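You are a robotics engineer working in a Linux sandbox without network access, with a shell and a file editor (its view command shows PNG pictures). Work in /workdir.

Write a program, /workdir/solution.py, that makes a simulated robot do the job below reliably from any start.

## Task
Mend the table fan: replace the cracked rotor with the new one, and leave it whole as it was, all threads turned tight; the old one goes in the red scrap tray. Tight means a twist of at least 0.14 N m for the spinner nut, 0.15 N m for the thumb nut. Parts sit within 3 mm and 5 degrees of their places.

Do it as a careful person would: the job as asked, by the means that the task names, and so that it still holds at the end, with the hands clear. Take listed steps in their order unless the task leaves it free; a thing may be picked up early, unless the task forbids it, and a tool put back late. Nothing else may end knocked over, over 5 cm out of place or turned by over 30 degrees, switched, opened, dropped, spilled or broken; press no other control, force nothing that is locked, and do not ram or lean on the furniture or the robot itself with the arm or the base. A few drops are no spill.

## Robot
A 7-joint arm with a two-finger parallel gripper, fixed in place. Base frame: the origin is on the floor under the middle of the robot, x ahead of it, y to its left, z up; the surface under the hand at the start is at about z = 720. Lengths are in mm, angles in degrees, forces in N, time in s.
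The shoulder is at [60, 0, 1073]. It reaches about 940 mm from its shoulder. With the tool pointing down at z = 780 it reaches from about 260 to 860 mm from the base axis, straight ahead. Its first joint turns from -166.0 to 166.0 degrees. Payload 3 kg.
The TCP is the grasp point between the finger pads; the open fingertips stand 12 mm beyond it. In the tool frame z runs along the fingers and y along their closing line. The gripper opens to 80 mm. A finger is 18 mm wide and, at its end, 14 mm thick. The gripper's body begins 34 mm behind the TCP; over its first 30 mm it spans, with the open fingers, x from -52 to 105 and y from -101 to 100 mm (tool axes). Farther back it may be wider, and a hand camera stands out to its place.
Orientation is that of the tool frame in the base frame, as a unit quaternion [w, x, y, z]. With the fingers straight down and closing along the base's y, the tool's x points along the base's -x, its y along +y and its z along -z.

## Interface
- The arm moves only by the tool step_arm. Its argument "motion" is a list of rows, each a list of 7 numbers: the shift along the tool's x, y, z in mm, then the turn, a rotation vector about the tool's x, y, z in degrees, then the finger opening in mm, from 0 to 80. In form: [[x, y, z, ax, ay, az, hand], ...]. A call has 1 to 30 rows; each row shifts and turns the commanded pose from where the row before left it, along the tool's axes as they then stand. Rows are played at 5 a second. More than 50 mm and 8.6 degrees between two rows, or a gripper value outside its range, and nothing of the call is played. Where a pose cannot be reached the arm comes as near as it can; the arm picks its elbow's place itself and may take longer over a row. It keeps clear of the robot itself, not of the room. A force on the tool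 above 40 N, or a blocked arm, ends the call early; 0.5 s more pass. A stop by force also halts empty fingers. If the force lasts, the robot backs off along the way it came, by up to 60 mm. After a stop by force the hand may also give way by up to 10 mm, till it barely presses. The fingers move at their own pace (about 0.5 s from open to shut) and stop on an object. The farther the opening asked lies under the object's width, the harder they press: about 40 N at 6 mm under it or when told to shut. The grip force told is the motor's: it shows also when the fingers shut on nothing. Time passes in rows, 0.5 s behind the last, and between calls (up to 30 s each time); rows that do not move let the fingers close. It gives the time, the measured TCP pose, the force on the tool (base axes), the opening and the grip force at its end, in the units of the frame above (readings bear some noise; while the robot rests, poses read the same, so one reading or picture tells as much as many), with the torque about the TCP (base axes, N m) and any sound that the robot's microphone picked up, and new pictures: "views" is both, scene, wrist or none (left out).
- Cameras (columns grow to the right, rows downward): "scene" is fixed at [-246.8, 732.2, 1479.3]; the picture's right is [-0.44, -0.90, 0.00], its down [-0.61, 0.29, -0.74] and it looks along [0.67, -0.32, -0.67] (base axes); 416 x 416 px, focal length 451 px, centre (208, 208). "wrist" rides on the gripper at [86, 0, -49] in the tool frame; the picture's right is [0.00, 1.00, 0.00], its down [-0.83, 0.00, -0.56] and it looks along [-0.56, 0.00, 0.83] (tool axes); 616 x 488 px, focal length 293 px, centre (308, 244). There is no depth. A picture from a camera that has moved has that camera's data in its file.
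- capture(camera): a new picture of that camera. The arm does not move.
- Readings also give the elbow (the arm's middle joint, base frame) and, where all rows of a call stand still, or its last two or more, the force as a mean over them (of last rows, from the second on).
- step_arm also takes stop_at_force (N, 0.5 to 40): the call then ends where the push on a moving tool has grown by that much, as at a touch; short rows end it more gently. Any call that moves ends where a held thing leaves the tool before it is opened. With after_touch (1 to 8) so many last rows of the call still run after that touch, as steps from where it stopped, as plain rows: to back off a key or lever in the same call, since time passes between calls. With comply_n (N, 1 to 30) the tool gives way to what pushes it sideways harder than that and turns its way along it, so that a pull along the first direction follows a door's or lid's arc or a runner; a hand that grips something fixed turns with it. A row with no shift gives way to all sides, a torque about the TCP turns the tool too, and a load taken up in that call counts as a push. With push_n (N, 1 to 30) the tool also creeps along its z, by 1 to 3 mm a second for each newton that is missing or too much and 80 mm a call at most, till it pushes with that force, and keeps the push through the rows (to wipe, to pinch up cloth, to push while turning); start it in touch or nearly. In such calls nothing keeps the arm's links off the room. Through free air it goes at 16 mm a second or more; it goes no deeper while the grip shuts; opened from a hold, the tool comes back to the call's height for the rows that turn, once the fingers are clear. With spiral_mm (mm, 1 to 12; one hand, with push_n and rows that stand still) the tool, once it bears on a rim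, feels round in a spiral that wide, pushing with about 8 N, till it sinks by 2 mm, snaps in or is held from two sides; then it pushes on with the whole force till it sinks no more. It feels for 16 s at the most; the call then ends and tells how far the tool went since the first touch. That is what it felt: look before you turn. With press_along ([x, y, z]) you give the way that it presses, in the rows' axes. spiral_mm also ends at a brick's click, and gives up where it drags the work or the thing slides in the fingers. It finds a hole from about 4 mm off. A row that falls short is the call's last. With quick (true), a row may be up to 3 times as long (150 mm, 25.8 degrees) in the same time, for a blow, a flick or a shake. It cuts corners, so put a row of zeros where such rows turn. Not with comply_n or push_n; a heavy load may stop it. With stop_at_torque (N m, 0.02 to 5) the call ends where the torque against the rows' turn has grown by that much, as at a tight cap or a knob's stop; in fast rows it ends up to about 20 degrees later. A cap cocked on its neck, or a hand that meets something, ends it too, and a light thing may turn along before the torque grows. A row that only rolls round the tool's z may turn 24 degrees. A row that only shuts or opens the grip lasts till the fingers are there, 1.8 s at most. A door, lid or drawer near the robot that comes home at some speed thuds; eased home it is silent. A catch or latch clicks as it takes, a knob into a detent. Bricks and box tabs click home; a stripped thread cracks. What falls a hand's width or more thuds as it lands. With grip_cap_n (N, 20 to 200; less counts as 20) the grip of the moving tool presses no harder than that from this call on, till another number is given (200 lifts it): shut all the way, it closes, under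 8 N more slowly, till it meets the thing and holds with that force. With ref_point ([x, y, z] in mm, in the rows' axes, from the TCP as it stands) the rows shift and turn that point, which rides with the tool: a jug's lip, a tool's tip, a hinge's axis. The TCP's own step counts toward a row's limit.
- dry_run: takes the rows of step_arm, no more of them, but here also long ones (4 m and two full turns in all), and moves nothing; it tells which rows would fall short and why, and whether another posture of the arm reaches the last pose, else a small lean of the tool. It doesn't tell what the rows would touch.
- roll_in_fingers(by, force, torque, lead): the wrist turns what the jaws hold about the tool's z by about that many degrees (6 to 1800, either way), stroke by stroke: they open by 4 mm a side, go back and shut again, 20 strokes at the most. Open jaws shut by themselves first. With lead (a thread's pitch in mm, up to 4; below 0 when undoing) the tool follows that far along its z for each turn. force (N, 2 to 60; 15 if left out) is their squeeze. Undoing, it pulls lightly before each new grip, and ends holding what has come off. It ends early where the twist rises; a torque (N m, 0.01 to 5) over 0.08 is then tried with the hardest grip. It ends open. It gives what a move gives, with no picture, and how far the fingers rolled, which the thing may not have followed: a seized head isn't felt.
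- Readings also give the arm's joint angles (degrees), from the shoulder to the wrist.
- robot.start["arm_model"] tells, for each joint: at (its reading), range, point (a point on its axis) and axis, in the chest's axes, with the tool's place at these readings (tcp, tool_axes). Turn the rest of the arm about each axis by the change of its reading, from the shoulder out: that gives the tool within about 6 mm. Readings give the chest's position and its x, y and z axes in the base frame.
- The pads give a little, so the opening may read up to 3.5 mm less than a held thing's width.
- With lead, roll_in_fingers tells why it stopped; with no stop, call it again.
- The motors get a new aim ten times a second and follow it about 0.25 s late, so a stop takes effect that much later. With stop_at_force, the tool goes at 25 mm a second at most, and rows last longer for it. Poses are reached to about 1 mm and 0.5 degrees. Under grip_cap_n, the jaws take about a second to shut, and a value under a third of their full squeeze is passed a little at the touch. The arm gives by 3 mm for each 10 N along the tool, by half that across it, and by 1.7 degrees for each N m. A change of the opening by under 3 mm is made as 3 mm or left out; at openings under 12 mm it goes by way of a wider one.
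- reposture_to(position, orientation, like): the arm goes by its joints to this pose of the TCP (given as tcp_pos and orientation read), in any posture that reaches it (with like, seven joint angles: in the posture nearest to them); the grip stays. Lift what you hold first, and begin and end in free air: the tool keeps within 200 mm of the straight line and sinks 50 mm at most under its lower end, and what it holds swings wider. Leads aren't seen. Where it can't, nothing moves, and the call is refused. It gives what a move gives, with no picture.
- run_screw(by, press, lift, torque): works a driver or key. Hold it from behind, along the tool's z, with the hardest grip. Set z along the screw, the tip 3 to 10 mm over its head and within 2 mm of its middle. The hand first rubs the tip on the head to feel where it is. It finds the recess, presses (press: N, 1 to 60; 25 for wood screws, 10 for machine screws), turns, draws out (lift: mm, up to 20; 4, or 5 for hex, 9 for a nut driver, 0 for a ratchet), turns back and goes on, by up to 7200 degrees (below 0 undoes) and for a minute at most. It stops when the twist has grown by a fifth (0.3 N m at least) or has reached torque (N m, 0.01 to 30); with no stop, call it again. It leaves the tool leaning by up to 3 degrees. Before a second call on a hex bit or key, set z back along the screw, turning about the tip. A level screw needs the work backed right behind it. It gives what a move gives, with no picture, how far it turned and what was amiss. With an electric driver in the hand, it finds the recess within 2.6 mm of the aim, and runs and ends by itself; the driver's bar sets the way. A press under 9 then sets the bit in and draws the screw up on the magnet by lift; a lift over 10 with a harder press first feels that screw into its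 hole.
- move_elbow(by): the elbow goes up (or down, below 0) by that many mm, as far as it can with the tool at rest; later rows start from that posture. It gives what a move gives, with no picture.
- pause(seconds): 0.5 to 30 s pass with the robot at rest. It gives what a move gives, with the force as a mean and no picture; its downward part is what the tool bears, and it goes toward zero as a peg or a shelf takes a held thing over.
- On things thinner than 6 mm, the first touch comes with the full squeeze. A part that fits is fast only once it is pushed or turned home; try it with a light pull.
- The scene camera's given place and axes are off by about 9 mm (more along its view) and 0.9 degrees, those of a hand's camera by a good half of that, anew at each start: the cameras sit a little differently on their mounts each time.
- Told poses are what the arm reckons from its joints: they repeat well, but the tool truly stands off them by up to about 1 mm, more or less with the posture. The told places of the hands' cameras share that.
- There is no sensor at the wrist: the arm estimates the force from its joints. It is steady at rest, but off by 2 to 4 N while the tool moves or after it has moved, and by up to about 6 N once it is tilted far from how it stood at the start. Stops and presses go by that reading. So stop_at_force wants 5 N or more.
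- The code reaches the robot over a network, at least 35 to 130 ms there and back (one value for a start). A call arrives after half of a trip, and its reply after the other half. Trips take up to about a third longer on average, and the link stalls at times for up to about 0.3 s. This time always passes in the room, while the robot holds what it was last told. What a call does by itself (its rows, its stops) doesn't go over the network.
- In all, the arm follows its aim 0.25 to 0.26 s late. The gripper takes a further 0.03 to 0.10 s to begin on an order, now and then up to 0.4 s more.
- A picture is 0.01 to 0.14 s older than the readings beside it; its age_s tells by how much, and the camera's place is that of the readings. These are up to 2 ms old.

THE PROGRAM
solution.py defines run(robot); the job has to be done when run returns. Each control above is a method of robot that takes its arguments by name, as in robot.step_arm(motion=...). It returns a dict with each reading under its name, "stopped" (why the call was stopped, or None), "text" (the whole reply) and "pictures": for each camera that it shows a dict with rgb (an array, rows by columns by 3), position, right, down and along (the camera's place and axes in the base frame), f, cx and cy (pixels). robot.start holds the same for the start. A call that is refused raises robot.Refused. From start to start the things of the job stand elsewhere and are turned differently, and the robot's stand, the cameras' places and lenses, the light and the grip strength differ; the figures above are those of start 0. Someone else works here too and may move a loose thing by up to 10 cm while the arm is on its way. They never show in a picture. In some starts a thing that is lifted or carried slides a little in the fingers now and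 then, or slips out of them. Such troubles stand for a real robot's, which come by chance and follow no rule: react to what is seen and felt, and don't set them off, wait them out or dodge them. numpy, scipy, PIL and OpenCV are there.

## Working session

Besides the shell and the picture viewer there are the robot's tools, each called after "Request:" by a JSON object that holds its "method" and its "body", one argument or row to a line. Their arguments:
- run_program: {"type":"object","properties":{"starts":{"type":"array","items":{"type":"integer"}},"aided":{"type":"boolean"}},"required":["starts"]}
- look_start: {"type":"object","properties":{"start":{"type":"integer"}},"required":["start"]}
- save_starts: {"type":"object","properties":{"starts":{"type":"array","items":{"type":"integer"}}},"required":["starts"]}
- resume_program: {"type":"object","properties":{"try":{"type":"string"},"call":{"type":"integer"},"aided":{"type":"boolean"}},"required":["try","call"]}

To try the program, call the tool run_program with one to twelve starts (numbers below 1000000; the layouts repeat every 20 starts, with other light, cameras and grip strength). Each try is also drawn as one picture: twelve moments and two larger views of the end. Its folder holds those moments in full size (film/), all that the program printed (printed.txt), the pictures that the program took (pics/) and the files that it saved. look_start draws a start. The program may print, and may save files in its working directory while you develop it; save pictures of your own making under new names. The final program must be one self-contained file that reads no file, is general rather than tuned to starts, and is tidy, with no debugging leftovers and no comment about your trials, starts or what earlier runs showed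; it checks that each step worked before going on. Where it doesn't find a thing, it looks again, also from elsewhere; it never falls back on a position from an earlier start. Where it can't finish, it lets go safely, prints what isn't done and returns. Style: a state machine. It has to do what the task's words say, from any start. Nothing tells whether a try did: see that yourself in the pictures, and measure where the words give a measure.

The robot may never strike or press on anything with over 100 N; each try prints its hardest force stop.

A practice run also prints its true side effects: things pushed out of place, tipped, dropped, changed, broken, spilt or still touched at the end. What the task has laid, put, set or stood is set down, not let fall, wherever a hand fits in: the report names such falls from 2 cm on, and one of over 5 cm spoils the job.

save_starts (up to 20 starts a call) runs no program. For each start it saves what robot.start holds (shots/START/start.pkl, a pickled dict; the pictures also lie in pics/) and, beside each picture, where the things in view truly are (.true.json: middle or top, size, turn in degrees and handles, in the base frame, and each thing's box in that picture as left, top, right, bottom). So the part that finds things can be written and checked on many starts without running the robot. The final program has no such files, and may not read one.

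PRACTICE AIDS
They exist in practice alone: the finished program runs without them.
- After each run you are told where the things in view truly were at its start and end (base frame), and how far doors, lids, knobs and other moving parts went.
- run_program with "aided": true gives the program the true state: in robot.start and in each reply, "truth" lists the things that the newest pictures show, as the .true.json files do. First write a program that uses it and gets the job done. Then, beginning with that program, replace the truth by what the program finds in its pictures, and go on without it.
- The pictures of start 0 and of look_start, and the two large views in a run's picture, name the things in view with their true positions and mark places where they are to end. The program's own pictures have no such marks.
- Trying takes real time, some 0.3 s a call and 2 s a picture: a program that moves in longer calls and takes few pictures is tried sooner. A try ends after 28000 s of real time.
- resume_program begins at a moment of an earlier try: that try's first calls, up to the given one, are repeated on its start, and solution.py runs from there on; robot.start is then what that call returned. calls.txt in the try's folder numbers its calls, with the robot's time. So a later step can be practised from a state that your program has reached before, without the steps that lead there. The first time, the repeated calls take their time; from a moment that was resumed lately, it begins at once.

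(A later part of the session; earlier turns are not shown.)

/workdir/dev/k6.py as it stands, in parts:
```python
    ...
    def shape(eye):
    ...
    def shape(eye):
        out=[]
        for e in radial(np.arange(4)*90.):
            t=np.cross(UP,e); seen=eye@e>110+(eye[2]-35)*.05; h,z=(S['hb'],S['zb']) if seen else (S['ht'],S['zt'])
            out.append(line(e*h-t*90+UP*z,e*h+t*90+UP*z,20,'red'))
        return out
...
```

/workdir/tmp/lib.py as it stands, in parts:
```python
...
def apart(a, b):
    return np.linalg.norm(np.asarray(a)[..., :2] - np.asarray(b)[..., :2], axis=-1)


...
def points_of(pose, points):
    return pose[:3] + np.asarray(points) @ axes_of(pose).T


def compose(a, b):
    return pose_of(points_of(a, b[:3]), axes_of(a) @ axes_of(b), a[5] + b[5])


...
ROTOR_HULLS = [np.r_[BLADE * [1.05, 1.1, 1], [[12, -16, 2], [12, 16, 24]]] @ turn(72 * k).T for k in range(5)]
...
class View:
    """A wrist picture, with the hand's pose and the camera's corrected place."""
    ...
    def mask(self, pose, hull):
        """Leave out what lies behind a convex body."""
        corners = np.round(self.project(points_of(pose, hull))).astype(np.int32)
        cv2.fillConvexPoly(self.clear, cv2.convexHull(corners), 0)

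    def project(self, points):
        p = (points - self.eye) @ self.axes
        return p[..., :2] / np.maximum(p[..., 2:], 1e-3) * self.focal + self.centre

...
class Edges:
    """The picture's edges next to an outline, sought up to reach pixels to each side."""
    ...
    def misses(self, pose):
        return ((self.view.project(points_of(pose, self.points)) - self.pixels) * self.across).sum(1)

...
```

```bash
cd /workdir && for s in 7 1 13 2 16 9; do echo "=== $s"; grep -E "^[A-Z_]+ #|^!!" runs/009_start$s/log.txt | grep -v CHOOSE | awk '{printf "%s; ", $0} END {print ""}' | sed 's/rt[0-9]* //g' | cut -c1-2600; done
```

```text
=== 7
SURVEY #0 thumb nut FAN > TABLE; UNSCREW #21 thumb nut FAN > TABLE; PICK_UP #64 thumb nut LOOSE > TABLE; SET_DOWN #72 thumb nut HAND > TABLE; UNSCREW #81 thumb nut FAN > TABLE; PICK_UP #120 thumb nut LOOSE > TABLE; SET_DOWN #129 thumb nut HAND > TABLE; UNSCREW #138 thumb nut FAN > TABLE; PICK_UP #173 thumb nut LOOSE > TABLE; SET_DOWN #182 thumb nut HAND > TABLE; PICK_UP #192 grille FAN > TABLE; SET_DOWN #204 grille HAND > TABLE; UNSCREW #213 spinner nut FAN > TABLE; PICK_UP #255 spinner nut LOOSE > TABLE; SET_DOWN #263 spinner nut HAND > TABLE; PICK_UP #273 cracked rotor FAN > TRAY; SET_DOWN #286 cracked rotor HAND > TRAY; PICK_UP #300 new rotor TABLE > FAN; PUT_ON #311 new rotor HAND > FAN; !! put_on: FanLost the fan is not seen where it was; BACK_OFF #328 new rotor HAND > FAN; FIND_FAN #330 new rotor HAND > FAN; !! find_fan: Trouble a thing is not seen anywhere near its place; BACK_OFF #335 new rotor HAND > FAN; PUT_ON #335 new rotor HAND > FAN; !! put_on: FanLost the fan is not seen where it was; BACK_OFF #345 new rotor HAND > FAN; FIND_FAN #347 new rotor HAND > FAN; !! find_fan: Trouble a thing is not seen anywhere near its place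; BACK_OFF #352 new rotor HAND > FAN; PUT_ON #352 new rotor HAND > FAN; !! put_on: FanLost the fan is not seen where it was; BACK_OFF #369 new rotor HAND > FAN; FIND_FAN #371 new rotor HAND > FAN; !! find_fan: Trouble a thing is not seen anywhere near its place; BACK_OFF #376 new rotor HAND > FAN; PUT_ON #376 new rotor HAND > FAN; !! put_on: FanLost the fan is not seen where it was; BACK_OFF #388 new rotor HAND > FAN; FIND_FAN #390 new rotor HAND > FAN; !! find_fan: Trouble a thing is not seen anywhere near its place; BACK_OFF #395 new rotor HAND > FAN; PUT_ON #395 new rotor HAND > FAN; !! put_on: FanLost the fan is not seen where it was; GIVE_UP #405 new rotor HAND > FAN; BACK_OFF #405 new rotor HAND > FAN; SET_DOWN #407 new rotor HAND > TABLE; BACK_OFF #416 new rotor TABLE > TABLE; 
=== 1
SURVEY #0 thumb nut FAN > TABLE; UNSCREW #21 thumb nut FAN > TABLE; PICK_UP #58 thumb nut LOOSE > TABLE; SET_DOWN #66 thumb nut HAND > TABLE; UNSCREW #75 thumb nut FAN > TABLE; PICK_UP #118 thumb nut LOOSE > TABLE; SET_DOWN #127 thumb nut HAND > TABLE; UNSCREW #136 thumb nut FAN > TABLE; PICK_UP #178 thumb nut LOOSE > TABLE; SET_DOWN #187 thumb nut HAND > TABLE; PICK_UP #196 grille FAN > TABLE; SET_DOWN #207 grille HAND > TABLE; UNSCREW #216 spinner nut FAN > TABLE; !! unscrew: Trouble the spinner nut is not seen on its thread; BACK_OFF #240 spinner nut UNKNOWN > TABLE; SEARCH #243 spinner nut UNKNOWN > TABLE; UNSCREW #245 spinner nut THREAD > TABLE; !! unscrew: Trouble the spinner nut is not seen on its thread; BACK_OFF #253 spinner nut UNKNOWN > TABLE; SEARCH #256 spinner nut UNKNOWN > TABLE; UNSCREW #258 spinner nut THREAD > TABLE; !! unscrew: Trouble the spinner nut is not seen on its thread; BACK_OFF #267 spinner nut UNKNOWN > TABLE; SEARCH #270 spinner nut UNKNOWN > TABLE; UNSCREW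 #272 spinner nut THREAD > TABLE; PICK_UP #293 spinner nut LOOSE > TABLE; SET_DOWN #302 spinner nut HAND > TABLE; PICK_UP #311 cracked rotor FAN > TRAY; SET_DOWN #322 cracked rotor HAND > TRAY; PICK_UP #336 new rotor TABLE > FAN; PUT_ON #348 new rotor HAND > FAN; !! put_on: FanLost the fan is not seen where it was; BACK_OFF #358 new rotor HAND > FAN; FIND_FAN #360 new rotor HAND > FAN; PUT_ON #365 new rotor HAND > FAN; !! put_on: FanLost the fan is not seen where it was; BACK_OFF #382 new rotor HAND > FAN; FIND_FAN #384 new rotor HAND > FAN; PUT_ON #387 new rotor HAND > FAN; !! put_on: FanLost the fan is not seen where it was; BACK_OFF #391 new rotor HAND > FAN; FIND_FAN #391 new rotor HAND > FAN; PUT_ON #396 new rotor HAND > FAN; !! put_on: FanLost the fan is not seen where it was; BACK_OFF #408 new rotor HAND > FAN; FIND_FAN #410 new rotor HAND > FAN; PUT_ON #413 new rotor HAND > FAN; !! put_on: FanLost the fan is not seen where it was; BACK_OFF #417 new rotor HAND > FAN; FIND_FAN #417 new rotor HAND > FAN; PUT_ON #422 new rotor HAND > FAN; !! put_on: FanLost the fan is not seen where it was; BACK_OFF #430 new rotor HAND > FAN; FIND_FAN #432 new rotor HAND > FAN; PUT_ON #435 new rotor HAND > FAN; !! put_on: FanLost the fan is not seen where it was; BACK_OFF #439 new rotor HAND > FAN; FIND_FAN #439 new rotor HAND > FAN; PUT_ON #444 new rotor HAND > FAN; !! put_on: FanLost the fan is not seen where it was; BACK_OFF #461 new rotor HAND > FAN; FIND_FAN #463 new rotor HAND > FAN; PUT_ON #466 new rotor HAND > FAN; !! put_on: FanLost the fan is not seen where it was; GIVE_UP #4
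=== 13
SURVEY #0 thumb nut FAN > TABLE; UNSCREW #21 thumb nut FAN > TABLE; PICK_UP #59 thumb nut LOOSE > TABLE; SET_DOWN #68 thumb nut HAND > TABLE; UNSCREW #77 thumb nut FAN > TABLE; PICK_UP #118 thumb nut LOOSE > TABLE; SET_DOWN #127 thumb nut HAND > TABLE; UNSCREW #136 thumb nut FAN > TABLE; PICK_UP #181 thumb nut LOOSE > TABLE; SET_DOWN #189 thumb nut HAND > TABLE; PICK_UP #198 grille FAN > TABLE; SET_DOWN #209 grille HAND > TABLE; UNSCREW #218 spinner nut FAN > TABLE; !! unscrew: Trouble the spinner nut is not seen on its thread; BACK_OFF #242 spinner nut UNKNOWN > TABLE; SEARCH #245 spinner nut UNKNOWN > TABLE; UNSCREW #247 spinner nut THREAD > TABLE; !! unscrew: Trouble the spinner nut is not seen on its thread; BACK_OFF #254 spinner nut UNKNOWN > TABLE; SEARCH #257 spinner nut UNKNOWN > TABLE; UNSCREW #259 spinner nut THREAD > TABLE; PICK_UP #284 spinner nut LOOSE > TABLE; SET_DOWN #293 spinner nut HAND > TABLE; PICK_UP #302 cracked rotor FAN > TRAY; SET_DOWN #313 cracked rotor HAND > TRAY; PICK_UP #325 new rotor TABLE > FAN; PUT_ON #337 new rotor HAND > FAN; PICK_UP #348 spinner nut TABLE > FAN; PUT_ON #358 spinner nut HAND > FAN; SCREW_ON #373 spinner nut HAND > FAN; TIGHTEN #408 spinner nut THREAD > FAN; !! tighten: Trouble the spinner nut does not come tight; BACK_OFF #475 spinner nut THREAD > FAN; SCREW_ON #478 spinner nut THREAD > FAN; TIGHTEN #488 spinner nut THREAD > FAN; !! tighten: Trouble the spinner nut does not come tight; BACK_OFF #560 spinner nut THREAD > FAN; SCREW_ON #563 spinner nut THREAD > FAN; TIGHTEN #572 spinner nut THREAD > FAN; !! tighten: Trouble the spinner nut does not come tight; BACK_OFF #639 spinner nut THREAD > FAN; SCREW_ON #642 spinner nut THREAD > FAN; TIGHTEN #650 spinner nut THREAD > FAN; !! tighten: Trouble the spinner nut does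 not come tight; BACK_OFF #719 spinner nut THREAD > FAN; SCREW_ON #722 spinner nut THREAD > FAN; TIGHTEN #732 spinner nut THREAD > FAN; !! tighten: Trouble the spinner nut does not come tight; BACK_OFF #801 spinner nut THREAD > FAN; SCREW_ON #804 spinner nut THREAD > FAN; TIGHTEN #813 spinner nut THREAD > FAN; !! tighten: Trouble the spinner nut does not come tight; BACK_OFF #881 spinner nut THREAD > FAN; SCREW_ON #884 spinner nut THREAD > FAN; TIGHTEN #894 spinner nut THREAD > FAN; !! tighten: Trouble the spinner nut does not come tight; BACK_OFF #963 spinner nut THREAD > FAN; SCREW_ON #966 spinner nut THREAD > FAN; TIGHTEN #975 spinner nut THREAD > FAN; !! tighten: Trouble the spinner nut does not come tight; BACK_OFF #1047 spinner nut THREAD > FAN; SCREW_ON #1050 spinner nut THREAD > FAN; T
=== 2
SURVEY #0 thumb nut FAN > TABLE; UNSCREW #23 thumb nut FAN > TABLE; PICK_UP #61 thumb nut LOOSE > TABLE; SET_DOWN #69 thumb nut HAND > TABLE; UNSCREW #78 thumb nut FAN > TABLE; PICK_UP #120 thumb nut LOOSE > TABLE; SET_DOWN #129 thumb nut HAND > TABLE; UNSCREW #138 thumb nut FAN > TABLE; !! unscrew: Trouble the thumb nut is not seen on its thread; BACK_OFF #180 thumb nut UNKNOWN > TABLE; SEARCH #183 thumb nut UNKNOWN > TABLE; UNSCREW #185 thumb nut THREAD > TABLE; !! unscrew: Trouble the thumb nut is not seen on its thread; BACK_OFF #193 thumb nut UNKNOWN > TABLE; SEARCH #196 thumb nut UNKNOWN > TABLE; UNSCREW #198 thumb nut THREAD > TABLE; PICK_UP #208 thumb nut LOOSE > TABLE; SET_DOWN #217 thumb nut HAND > TABLE; PICK_UP #226 grille FAN > TABLE; SET_DOWN #237 grille HAND > TABLE; UNSCREW #247 spinner nut FAN > TABLE; PICK_UP #290 spinner nut LOOSE > TABLE; SET_DOWN #299 spinner nut HAND > TABLE; PICK_UP #308 cracked rotor FAN > TRAY; SET_DOWN #319 cracked rotor HAND > TRAY;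 PICK_UP #331 new rotor TABLE > FAN; PUT_ON #343 new rotor HAND > FAN; PICK_UP #361 spinner nut TABLE > FAN; PUT_ON #372 spinner nut HAND > FAN; SCREW_ON #379 spinner nut HAND > FAN; TIGHTEN #402 spinner nut THREAD > FAN; !! tighten: Trouble the spinner nut does not come tight; BACK_OFF #471 spinner nut THREAD > FAN; SCREW_ON #474 spinner nut THREAD > FAN; TIGHTEN #483 spinner nut THREAD > FAN; !! tighten: Trouble the spinner nut does not come tight; BACK_OFF #549 spinner nut THREAD > FAN; SCREW_ON #552 spinner nut THREAD > FAN; TIGHTEN #561 spinner nut THREAD > FAN; !! tighten: Trouble the spinner nut does not come tight; BACK_OFF #633 spinner nut THREAD > FAN; SCREW_ON #636 spinner nut THREAD > FAN; TIGHTEN #645 spinner nut THREAD > FAN; !! tighten: Trouble the spinner nut does not come tight; BACK_OFF #717 spinner nut THREAD > FAN; SCREW_ON #720 spinner nut THREAD > FAN; TIGHTEN #728 spinner nut THREAD > FAN; !! tighten: Trouble the spinner nut does not come tight; BACK_OFF #801 spinner nut THREAD > FAN; SCREW_ON #804 spinner nut THREAD > FAN; TIGHTEN #812 spinner nut THREAD > FAN; !! tighten: Trouble the spinner nut does not come tight; BACK_OFF #880 spinner nut THREAD > FAN; SCREW_ON #883 spinner nut THREAD > FAN; TIGHTEN #893 spinner nut THREAD > FAN; !! tighten: Trouble the spinner nut does not come tight; BACK_OFF #963 spinner nut THREAD > FAN; SCREW_ON #966 spinner nut THREAD > FAN; TIGHTEN #975 spinner nut THREAD > FAN; !! tighten: Trouble the spinner nut does not come tight; BACK_OFF #1045 spinner nut THREAD > FAN; SCREW_ON #1048 spinner nut THREAD > FAN; TIGHTEN #1057 spi
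=== 16
SURVEY #0 thumb nut FAN > TABLE; UNSCREW #21 thumb nut FAN > TABLE; PICK_UP #64 thumb nut LOOSE > TABLE; SET_DOWN #72 thumb nut HAND > TABLE; UNSCREW #81 thumb nut FAN > TABLE; PICK_UP #120 thumb nut LOOSE > TABLE; SET_DOWN #129 thumb nut HAND > TABLE; UNSCREW #138 thumb nut FAN > TABLE; PICK_UP #179 thumb nut LOOSE > TABLE; SET_DOWN #187 thumb nut HAND > TABLE; PICK_UP #196 grille FAN > TABLE; SET_DOWN #207 grille HAND > TABLE; UNSCREW #216 spinner nut FAN > TABLE; PICK_UP #261 spinner nut LOOSE > TABLE; SET_DOWN #270 spinner nut HAND > TABLE; PICK_UP #279 cracked rotor FAN > TRAY; SET_DOWN #290 cracked rotor HAND > TRAY; !! set_down: Trouble a thing is not seen anywhere near its place; BACK_OFF #295 cracked rotor HAND > TRAY; SET_DOWN #295 cracked rotor HAND > TRAY; !! set_down: Trouble a thing is not seen anywhere near its place; BACK_OFF #299 cracked rotor HAND > TRAY; SET_DOWN #299 cracked rotor HAND > TRAY; !! set_down: Trouble a thing is not seen anywhere near its place; BACK_OFF #303 cracked rotor HAND > TRAY; SET_DOWN #303 cracked rotor HAND > TRAY; !! set_down: Trouble a thing is not seen anywhere near its place; BACK_OFF #307 cracked rotor HAND > TRAY; SET_DOWN #307 cracked rotor HAND > TRAY; !! set_down: Trouble a thing is not seen anywhere near its place; BACK_OFF #311 cracked rotor HAND > TRAY; SET_DOWN #311 cracked rotor HAND > TRAY; !! set_down: Trouble a thing is not seen anywhere near its place; BACK_OFF #315 cracked rotor HAND > TRAY; SET_DOWN #315 cracked rotor HAND > TRAY; !! set_down: Trouble a thing is not seen anywhere near its place; BACK_OFF #319 cracked rotor HAND > TRAY; SET_DOWN #319 cracked rotor HAND > TRAY; !! set_down: Trouble a thing is not seen anywhere near its place; BACK_OFF #323 cracked rotor HAND > TRAY; SET_DOWN #323 cracked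 rotor HAND > TRAY; !! set_down: Trouble a thing is not seen anywhere near its place; GIVE_UP #327 cracked rotor HAND > TRAY; BACK_OFF #327 cracked rotor HAND > TRAY; SET_DOWN #327 cracked rotor HAND > TABLE; BACK_OFF #337 cracked rotor TABLE > TABLE; 
=== 9
SURVEY #0 thumb nut FAN > TABLE; UNSCREW #23 thumb nut FAN > TABLE; PICK_UP #65 thumb nut LOOSE > TABLE; SET_DOWN #74 thumb nut HAND > TABLE; UNSCREW #83 thumb nut FAN > TABLE; PICK_UP #122 thumb nut LOOSE > TABLE; SET_DOWN #131 thumb nut HAND > TABLE; UNSCREW #140 thumb nut FAN > TABLE; PICK_UP #182 thumb nut LOOSE > TABLE; SET_DOWN #190 thumb nut HAND > TABLE; PICK_UP #199 grille FAN > TABLE; SET_DOWN #211 grille HAND > TABLE; UNSCREW #220 spinner nut FAN > TABLE; PICK_UP #263 spinner nut LOOSE > TABLE; SET_DOWN #271 spinner nut HAND > TABLE; PICK_UP #280 cracked rotor FAN > TRAY; SET_DOWN #291 cracked rotor HAND > TRAY; !! set_down: Trouble the tray has moved; BACK_OFF #297 cracked rotor HAND > TRAY; SET_DOWN #299 cracked rotor HAND > TRAY; !! set_down: Trouble the tray has moved; BACK_OFF #305 cracked rotor HAND > TRAY; SET_DOWN #307 cracked rotor HAND > TRAY; !! set_down: Trouble the tray has moved; BACK_OFF #313 cracked rotor HAND > TRAY; SET_DOWN #315 cracked rotor HAND > TRAY; PICK_UP #329 new rotor TABLE > FAN; PUT_ON #340 new rotor HAND > FAN; PICK_UP #349 spinner nut TABLE > FAN; PUT_ON #359 spinner nut HAND > FAN; SCREW_ON #368 spinner nut HAND > FAN; TIGHTEN #398 spinner nut THREAD > FAN; !! tighten: Trouble the spinner nut does not come tight; BACK_OFF #466 spinner nut THREAD > FAN; SCREW_ON #469 spinner nut THREAD > FAN; TIGHTEN #477 spinner nut THREAD > FAN; !! tighten: Trouble the spinner nut does not come tight; BACK_OFF #542 spinner nut THREAD > FAN; SCREW_ON #545 spinner nut THREAD > FAN; TIGHTEN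 #554 spinner nut THREAD > FAN; !! tighten: Trouble the spinner nut does not come tight; BACK_OFF #623 spinner nut THREAD > FAN; SCREW_ON #626 spinner nut THREAD > FAN; TIGHTEN #634 spinner nut THREAD > FAN; !! tighten: Trouble the spinner nut does not come tight; BACK_OFF #707 spinner nut THREAD > FAN; SCREW_ON #710 spinner nut THREAD > FAN; TIGHTEN #718 spinner nut THREAD > FAN; !! tighten: Trouble the spinner nut does not come tight; BACK_OFF #787 spinner nut THREAD > FAN; SCREW_ON #790 spinner nut THREAD > FAN; TIGHTEN #800 spinner nut THREAD > FAN; !! tighten: Trouble the spinner nut does not come tight; BACK_OFF #862 spinner nut THREAD > FAN; SCREW_ON #865 spinner nut THREAD > FAN; TIGHTEN #875 spinner nut THREAD > FAN; !! tighten: Trouble the spinner nut does not come tight; BACK_OFF #945 spinner nut THREAD > FAN; SCREW_ON #948 spinner nut THREAD > FAN; TIGHTEN #958 spinner nut THREAD > FAN; !! tighten: Trouble the spinner nut does not come tight; BACK_OFF #1023 spinner nut THREAD > FAN; SCREW_ON #1026 spinner nut THREAD > FAN; TIGHTEN 
```

```bash
cd /workdir && ls runs/009_start7/pics | head -8; ls runs/009_start7/pics | tail -8; ls runs/009_start7/v*.pkl | wc -l; ls runs/009_start7/pics/*wrist.png | wc -l; cat runs/009_start7/pics/$(ls runs/009_start7/pics | grep json | tail -1) | head -c 600
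```

```text
000_scene.json
000_scene.png
000_wrist.json
000_wrist.png
003_wrist.json
003_wrist.png
006_wrist.json
006_wrist.png
451_wrist.json
451_wrist.png
456_wrist.json
456_wrist.png
459_wrist.json
459_wrist.png
462_wrist.json
462_wrist.png
146
147
{"position": [109.8, 626.7, 859.0], "right": [-0.9716, -0.2363, -0.001], "down": [-0.1969, 0.8072, 0.5563], "along": [-0.1307, 0.5407, -0.8309], "f": 292.6, "cx": 308.0, "cy": 244.0, "age_s": 0.075}
```

```bash
cd /workdir && cat > dev/r.py <<'EOF'
import sys, glob, pickle, numpy as np, cv2
sys.path.insert(0,'/workdir/tmp')
from lib import *
from PIL import Image
np.set_printoptions(suppress=True, precision=1, linewidth=250, floatmode='fixed')
def load(run, n, mask=True):
    d=pickle.load(open(f'/workdir/runs/{run}/v{n:03d}.pkl','rb'))
    f=sorted(glob.glob(f'/workdir/runs/{run}/pics/*_wrist.png'), key=lambda s:int(s.split('/')[-1].split('_')[0]))[n]
    pic=dict(d['pic']); pic['rgb']=np.array(Image.open(f).convert('RGB'))
    v=View(pic,d['hand'],d['width'],d['mount']); v.rgb=pic['rgb']; v.d=d; v.file=f
    return v
def maskrotor(v):
    for hull in ROTOR_HULLS: v.mask(compose(v.hand, v.d['held']), hull)
def tr(v,name,near=None):
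    T=[t for t in v.d['truth'] or [] if t['name']==name]
    if not T: return None
    return min(T,key=lambda t: apart(t['centre'], v.hand if near is None else near))
def draw(v, items, s=2, box=None, showmask=True):
    im=v.rgb.copy()
    if showmask: im[v.clear==0]=(im[v.clear==0]*0.6+np.array([60,0,60])*0.4).astype(np.uint8)
    im=cv2.resize(im,None,fx=s,fy=s,interpolation=cv2.INTER_CUBIC)
    for outline,pose in items:
        e=Edges(v,outline,pose,2)
        ok=(e.weight>0.3)&(abs(e.misses(pose))<1.5)
        for p,o in zip(v.project(points_of(pose,e.points)),ok):
            cv2.circle(im,tuple(int(round(x)) for x in (p+0.5)*s-0.5),max(1,s//2),(0,255,0) if o else (255,0,0),-1)
    if box: im=im[box[1]*s:box[3]*s, box[0]*s:box[2]*s]
    return im
def save(ims, cols=2, name='/workdir/tmp/m.png'):
    h=max(i.shape[0] for i in ims); w=max(i.shape[1] for i in ims)
    rows=(len(ims)+cols-1)//cols
    M=np.zeros((rows*h,cols*w,3),np.uint8)
    for k,i in enumerate(ims): M[k//cols*h:k//cols*h+i.shape[0], k%cols*w:k%cols*w+i.shape[1]]=i
    Image.fromarray(M).save(name)
EOF
awk '/^PICK_UP #300/,/^BACK_OFF #345/' runs/009_start7/log.txt | cut -c1-190
```

```text
PICK_UP #300 rt2955 new rotor TABLE > FAN
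  #301 635s 3r [495.9 199.8 924.0  -0.3  -0.2  24.6] F [-0.7  0.0 -1.0] Tz-0.03 w55.5 ff0.0 T(58 690 b720 y-171 t0) 
  #302 639s 15r [ 58.3 689.2 925.7  -0.2   0.2  44.9] F [0.0 0.0 0.6] Tz-0.07 w59.7 ff0.0 T(58 690 b720 y-171 t0) 
  #303 640s LOOK94 [ 57.7 688.3 926.5   0.1   0.0  45.0] F [-0.2 -0.3  0.5] Tz0.02 w59.7 ff0.0 T(58 690 b720 y-171 t0) 
      fit follow  [ 57.8 690.2 720.6   0.0  -0.0  55.8] 1.00
  #304 641s 4r [ 57.7 690.4 790.7   0.1   0.0  45.0] F [-0.9  0.4  2.0] Tz0.06 w59.7 ff0.1 T(58 690 b720 y-171 t0) 
  #305 642s LOOK95 [ 57.8 690.0 790.5   0.1   0.0  44.9] F [-0.5  0.7  1.6] Tz-0.01 w59.7 ff0.1 T(58 690 b720 y-171 t0) 
      fit follow  [ 57.6 689.8 720.5   0.0  -0.0  55.9] 0.99
  #306 644s 7rf [ 57.8 689.9 757.7   0.1   0.0  44.9] F [-1.2  1.5  2.6] Tz0.1 w59.7 ff0.1 T(58 690 b720 y-171 t0) 
  #307 645s LOOK96 [ 57.8 689.8 757.9   0.1   0.0  44.9] F [-1.2  1.4  2.6] Tz0.1 w59.7 ff0.1 T(58 690 b720 y-171 t0) 
      fit follow  [ 57.5 689.9 720.2   0.0  -0.0  55.8] 0.97
  #308 646s 1r [ 57.9 689.9 758.1  -0.3   0.1  45.0] F [-1.0  1.1  2.3] Tz0.07 w41.4 ff41.3 T(58 690 b720 y-171 t0) 
  #309 647s LOOK97 [ 57.9 689.9 758.1  -0.3   0.1  45.0] F [-0.9  1.1  2.3] Tz0.07 w41.4 ff40.6 T(58 690 b720 y-171 t0) 
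      fit pick_up  [  0.1   0.1 -37.8  -0.0  -0.2  10.8] 0.96
  #310 649s 5r [ 57.9 689.1 952.5  -0.3   0.2  44.9] F [-0.1 -0.7 -0.1] Tz-0.11 w41.4 ff40.8 T(58 689 b914 y-171 t0) 
  #311 650s LOOK98 [ 57.7 689.3 952.2  -0.3   0.1  45.0] F [-0.3 -0.7  0.1] Tz-0.09 w41.4 ff41.0 T(58 690 b914 y-171 t0) 
      fit look  [  0.3  -0.2 -37.8  -0.0  -0.1  10.8] 0.91
      fit look  [  0.3  -0.2 -37.8  -0.0  -0.1  10.8] 0.91
CHOOSE #311 rt3028 new rotor HAND > FAN
PUT_ON #311 rt3028 new rotor HAND > FAN
  #312 652s 9r [309.1 406.8 951.8  -0.1  -0.3 103.4] F [-0.2  1.9  0.5] Tz0.09 w41.4 ff41.3 T(309 407 b914 y-112 t0) 
  #313 653s LOOK99 [309.1 407.2 952.0  -0.2  -0.0 103.5] F [0.0 1.7 0.1] Tz0.05 w41.4 ff41.0 T(309 408 b914 y-112 t0) 
      fit look  [  0.0  -0.1 -37.7  -0.1  -0.1  10.9] 0.95
      fit look  [  0.0  -0.1 -37.7  -0.1  -0.1  10.9] 0.95
      fit follow_fan housing [308.9 406.4 855.4  -0.0  -0.0  48.4] 1.00
  #314 656s 11rf [309.6 406.7 901.2  -0.2  -0.0 103.5] F [0.6 0.2 2.6] Tz0.0 w41.4 ff40.6 T(309 407 b863 y-112 t0) 
  #315 657s LOOK100 [309.7 406.7 901.5  -0.2  -0.0 103.5] F [0.5 0.2 2.6] Tz0.01 w41.4 ff40.7 T(309 407 b863 y-112 t0) 
      fit look  [  0.2   0.0 -38.1  -0.1  -0.0  10.8] 0.93
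      fit look  [  0.2   0.0 -38.2  -0.1  -0.0  10.8] 0.93
      fit follow_fan housing [308.6 406.5 854.9  -0.0  -0.1  48.4] 0.98
  #316 658s 1rf [308.5 406.0 901.2  -0.2  -0.0 103.5] F [ 0.2 -0.1  2.3] Tz0.02 w41.4 ff41.0 T(308 406 b863 y-112 t0) 
  #317 659s LOOK101 [308.5 406.0 901.1  -0.2  -0.0 103.5] F [0.2 0.0 2.2] Tz0.02 w41.4 ff41.4 T(308 406 b863 y-112 t0) 
      fit look  [  0.0  -0.1 -37.7  -0.1  -0.0  10.8] 0.94
      fit look  [  0.0  -0.1 -37.8  -0.1  -0.0  10.8] 0.94
      fit follow_fan housing [308.8 406.4 855.1  -0.0  -0.1  48.4] 0.98
  #318 660s 1rf [309.2 406.6 901.0   0.5   0.3 103.4] F [-0.8  0.4  1.7] Tz-0.03 w41.4 ff41.0 T(309 407 b862 y-112 t1) 
  #319 660s LOOK102 [309.2 406.6 901.2   0.4   0.3 103.5] F [-0.5  0.2  1.6] Tz0.03 w41.4 ff41.2 T(309 407 b862 y-112 t1) 
      fit look  [  0.1  -0.0 -37.9  -0.0  -0.1  10.8] 0.96
      fit look  [  0.1  -0.0 -38.0  -0.0  -0.1  10.8] 0.96
      fit follow_fan housing [308.7 406.4 855.2  -0.0  -0.1  48.4] 0.96
  #320 662s 1rf [309.1 406.6 900.9  -0.2  -0.0 103.5] F [-0.6 -0.3  2.2] Tz0.03 w41.4 ff40.9 T(309 407 b863 y-112 t0) 
  #321 662s LOOK103 [309.1 406.7 900.9  -0.2  -0.0 103.5] F [-0.6 -0.3  2.2] Tz0.03 w41.4 ff41.5 T(309 407 b863 y-112 t0) 
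      fit look  [  0.2  -0.1 -38.1  -0.0  -0.0  10.8] 0.94
      fit look  [  0.2  -0.1 -38.1  -0.0  -0.0  10.8] 0.94
      fit follow_fan housing [308.8 406.6 855.0  -0.0  -0.1  48.4] 0.98
  #322 663s 1rf [308.8 406.0 900.6  -0.2  -0.0 103.5] F [-0.7 -0.1  2.4] Tz0.11 w41.4 ff41.2 T(309 406 b863 y-112 t0) 
  #323 664s LOOK104 [308.8 406.0 900.5  -0.2  -0.0 103.5] F [-0.7 -0.1  2.3] Tz0.11 w41.4 ff40.6 T(309 406 b862 y-112 t0) 
      fit look  [ -0.1  -0.0 -37.7  -0.1  -0.0  10.8] 0.95
      fit look  [ -0.1  -0.0 -37.7  -0.0  -0.0  10.8] 0.95
      fit follow_fan housing [308.8 406.5 855.1  -0.0  -0.1  48.4] 0.97
  #324 665s 1rf [308.5 406.6 900.9  -0.2  -0.0 104.0] F [-0.5 -0.1  1.8] Tz0.11 w41.4 ff41.3 T(308 407 b863 y-112 t0) 
  #325 672s 29rf [309.2 406.5 846.0  -0.2  -0.0 103.5] F [-0.6  0.2  2.9] Tz-0.04 w41.4 ff41.1 T(309 407 b808 y-112 t0) STOP stopped in row 29: the force on the tool changed by as much as wa
  #326 673s LOOK105 [309.2 406.5 846.0  -0.2  -0.0 103.5] F [-0.4  0.5  2.5] Tz-0.05 w41.4 ff40.5 T(309 407 b808 y-112 t0) 
      fit look  [  0.3   0.2 -38.1  -0.1  -0.1  10.8] 0.84
      fit look  [  0.3   0.2 -38.1  -0.1  -0.1  10.8] 0.83
      fit follow_fan housing [308.5 405.9 855.0  -0.1   0.1  48.4] 0.40
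  #327 674s LOOK106 [309.1 406.5 846.0  -0.2  -0.0 103.5] F [-0.5  0.5  2.5] Tz-0.04 w41.4 ff41.0 T(309 407 b808 y-112 t0) 
      fit look  [  0.3   0.1 -38.0  -0.1  -0.1  10.8] 0.85
      fit look  [  0.3   0.1 -38.0  -0.1  -0.1  10.8] 0.85
      fit follow_fan housing [308.5 405.6 855.0  -0.1   0.0  48.4] 0.40
  #328 675s LOOK107 [309.1 406.5 846.0  -0.2  -0.0 103.5] F [-0.5  0.5  2.5] Tz-0.04 w41.4 ff41.7 T(309 407 b808 y-112 t0) 
      fit look  [  0.3   0.1 -38.0  -0.1  -0.1  10.8] 0.85
      fit look  [  0.3   0.1 -38.1  -0.1  -0.1  10.8] 0.85
      fit follow_fan housing [308.6 405.4 855.0  -0.1   0.0  48.4] 0.40
!! put_on: FanLost the fan is not seen where it was
BACK_OFF #328 rt3180 new rotor HAND > FAN
  #329 677s 5rf [308.2 406.5 871.4  -0.2  -0.0 103.5] F [1.0 2.5 0.1] Tz0.08 w41.4 ff41.2 T(308 407 b833 y-112 t0) 
  #330 678s 2r [307.8 406.2 951.9  -0.2  -0.0 103.5] F [-0.3  2.0 -0.7] Tz0.0 w41.4 ff41.1 T(308 406 b914 y-112 t0) 
FIND_FAN #330 rt3198 new rotor HAND > FAN
  #331 679s 2r [ 307.6  406.1 1012.8   -0.2   -0.0  103.5] F [ 0.5  0.0 -0.1] Tz0.01 w41.4 ff41.4 T(308 406 b975 y-112 t0) 
  #332 681s 6r [ 294.2  380.6 1011.4    0.1   -0.1   58.5] F [-1.8 -0.9  0.1] Tz0.08 w41.4 ff40.8 T(294 381 b973 y-157 t0) 
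  #333 682s LOOK108 [ 294.3  380.8 1011.2    0.1   -0.1   58.2] F [-1.9 -1.1  0.1] Tz0.13 w41.4 ff40.8 T(294 381 b973 y-157 t0) 
      fit look  [ -0.3  -0.0 -37.8   0.2  -0.2  10.9] 0.91
      fit look  [ -0.3  -0.0 -37.8   0.2  -0.2  10.9] 0.91
      find teal []
  #334 683s 3r [ 293.3  380.9 1132.9    0.1    0.5   58.6] F [-0.4  0.5 -0.6] Tz0.1 w41.4 ff41.1 T(293 381 b1094 y-157 t0) 
  #335 684s LOOK109 [ 293.4  380.9 1132.6    0.1    0.5   58.6] F [-0.6  0.1 -0.5] Tz0.05 w41.4 ff40.9 T(293 381 b1094 y-157 t0) 
      fit look  [ -0.3  -0.0 -37.5  -0.0  -0.2  11.0] 0.90
      fit look  [ -0.3  -0.0 -37.5  -0.0  -0.2  11.0] 0.89
      find teal []
!! find_fan: Trouble a thing is not seen anywhere near its place
BACK_OFF #335 rt3235 new rotor HAND > FAN
CHOOSE #335 rt3235 new rotor HAND > FAN
PUT_ON #335 rt3235 new rotor HAND > FAN
  #336 688s 6r [308.8 407.0 952.2  -0.0  -0.4 103.4] F [-1.5  0.0  0.5] Tz-0.03 w41.4 ff41.3 T(309 407 b914 y-112 t0) 
  #337 688s LOOK110 [308.9 407.0 951.6  -0.1  -0.3 103.5] F [-1.3 -0.3  0.9] Tz-0.13 w41.4 ff40.4 T(309 407 b913 y-112 t0) 
      fit look  [ -0.0   0.1 -37.5  -0.0  -0.0  10.8] 0.95
      fit look  [ -0.0   0.1 -37.5  -0.0  -0.0  10.8] 0.95
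      fit follow_fan housing [308.8 406.5 855.4  -0.1  -0.0  48.4] 1.00
  #338 691s 11rf [309.4 406.7 901.4  -0.0   0.2 103.6] F [-0.9 -0.2 -1.0] Tz0.15 w41.4 ff40.4 T(309 407 b863 y-112 t0) 
  #339 692s LOOK111 [309.5 406.6 901.5  -0.0   0.2 103.5] F [-0.9 -0.2 -1.1] Tz0.14 w41.4 ff40.9 T(309 407 b863 y-112 t0) 
      fit look  [ -0.1  -0.1 -37.8  -0.1  -0.0  10.9] 0.93
      fit look  [ -0.1  -0.1 -37.8  -0.1  -0.0  10.9] 0.94
      fit follow_fan housing [308.7 406.5 855.1  -0.0  -0.1  48.4] 0.98
  #340 693s 1rf [308.7 406.8 900.5  -0.0   0.2 103.5] F [-0.7 -0.3 -0.6] Tz0.13 w41.4 ff41.3 T(309 407 b862 y-112 t0) 
  #341 694s LOOK112 [309.1 406.7 900.7  -0.0   0.2 103.5] F [-1.0 -0.4 -0.6] Tz0.09 w41.4 ff41.0 T(309 407 b863 y-112 t0) 
      fit look  [  0.0  -0.0 -37.9  -0.1  -0.0  10.9] 0.92
      fit look  [  0.0  -0.0 -37.9  -0.1  -0.0  10.9] 0.92
      fit follow_fan housing [308.8 406.5 855.1  -0.0  -0.1  48.4] 0.98
  #342 701s 29rf [309.1 406.5 845.8  -0.0   0.2 103.5] F [-1.9  0.3  1.9] Tz0.06 w41.4 ff40.9 T(309 407 b808 y-112 t0) STOP stopped in row 29: the force on the tool changed by as much as was
  #343 702s LOOK113 [309.1 406.5 845.8  -0.0   0.2 103.5] F [-2.0  0.5  1.8] Tz0.06 w41.4 ff40.4 T(309 407 b808 y-112 t0) 
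      fit look  [  0.2  -0.2 -37.9  -0.1  -0.0  10.9] 0.84
      fit look  [  0.2  -0.2 -37.9  -0.1  -0.0  10.9] 0.83
      fit follow_fan housing [308.5 405.7 855.0  -0.1   0.1  48.4] 0.35
  #344 702s LOOK114 [309.1 406.5 845.8  -0.0   0.2 103.5] F [-2.0  0.5  1.7] Tz0.07 w41.4 ff41.2 T(309 407 b808 y-112 t0) 
      fit look  [  0.2  -0.2 -37.9  -0.1  -0.0  10.9] 0.85
      fit look  [  0.2  -0.2 -37.9  -0.1  -0.0  10.9] 0.85
      fit follow_fan housing [308.5 405.7 855.0  -0.1   0.1  48.4] 0.35
  #345 704s LOOK115 [309.1 406.5 845.8  -0.0   0.2 103.5] F [-2.0  0.5  1.7] Tz0.06 w41.4 ff40.5 T(309 407 b808 y-112 t0) 
      fit look  [  0.2  -0.2 -37.9  -0.1  -0.0  10.9] 0.85
      fit look  [  0.2  -0.2 -37.9  -0.1  -0.0  10.9] 0.85
      fit follow_fan housing [308.5 405.6 855.0  -0.1   0.1  48.4] 0.35
!! put_on: FanLost the fan is not seen where it was
BACK_OFF #345 rt3346 new rotor HAND > FAN
```

```bash
cd /workdir && cat > dev/u1.py <<'EOF'
from r import *
ims=[]
for n in (99,104,105,108):
    v=load('009_start7',n); maskrotor(v)
    ims.append(draw(v,[(housing_outline,v.d['fan'])],s=1))
save(ims,2)
EOF
cd dev && python3 u1.py
```

```text
(no output)
```

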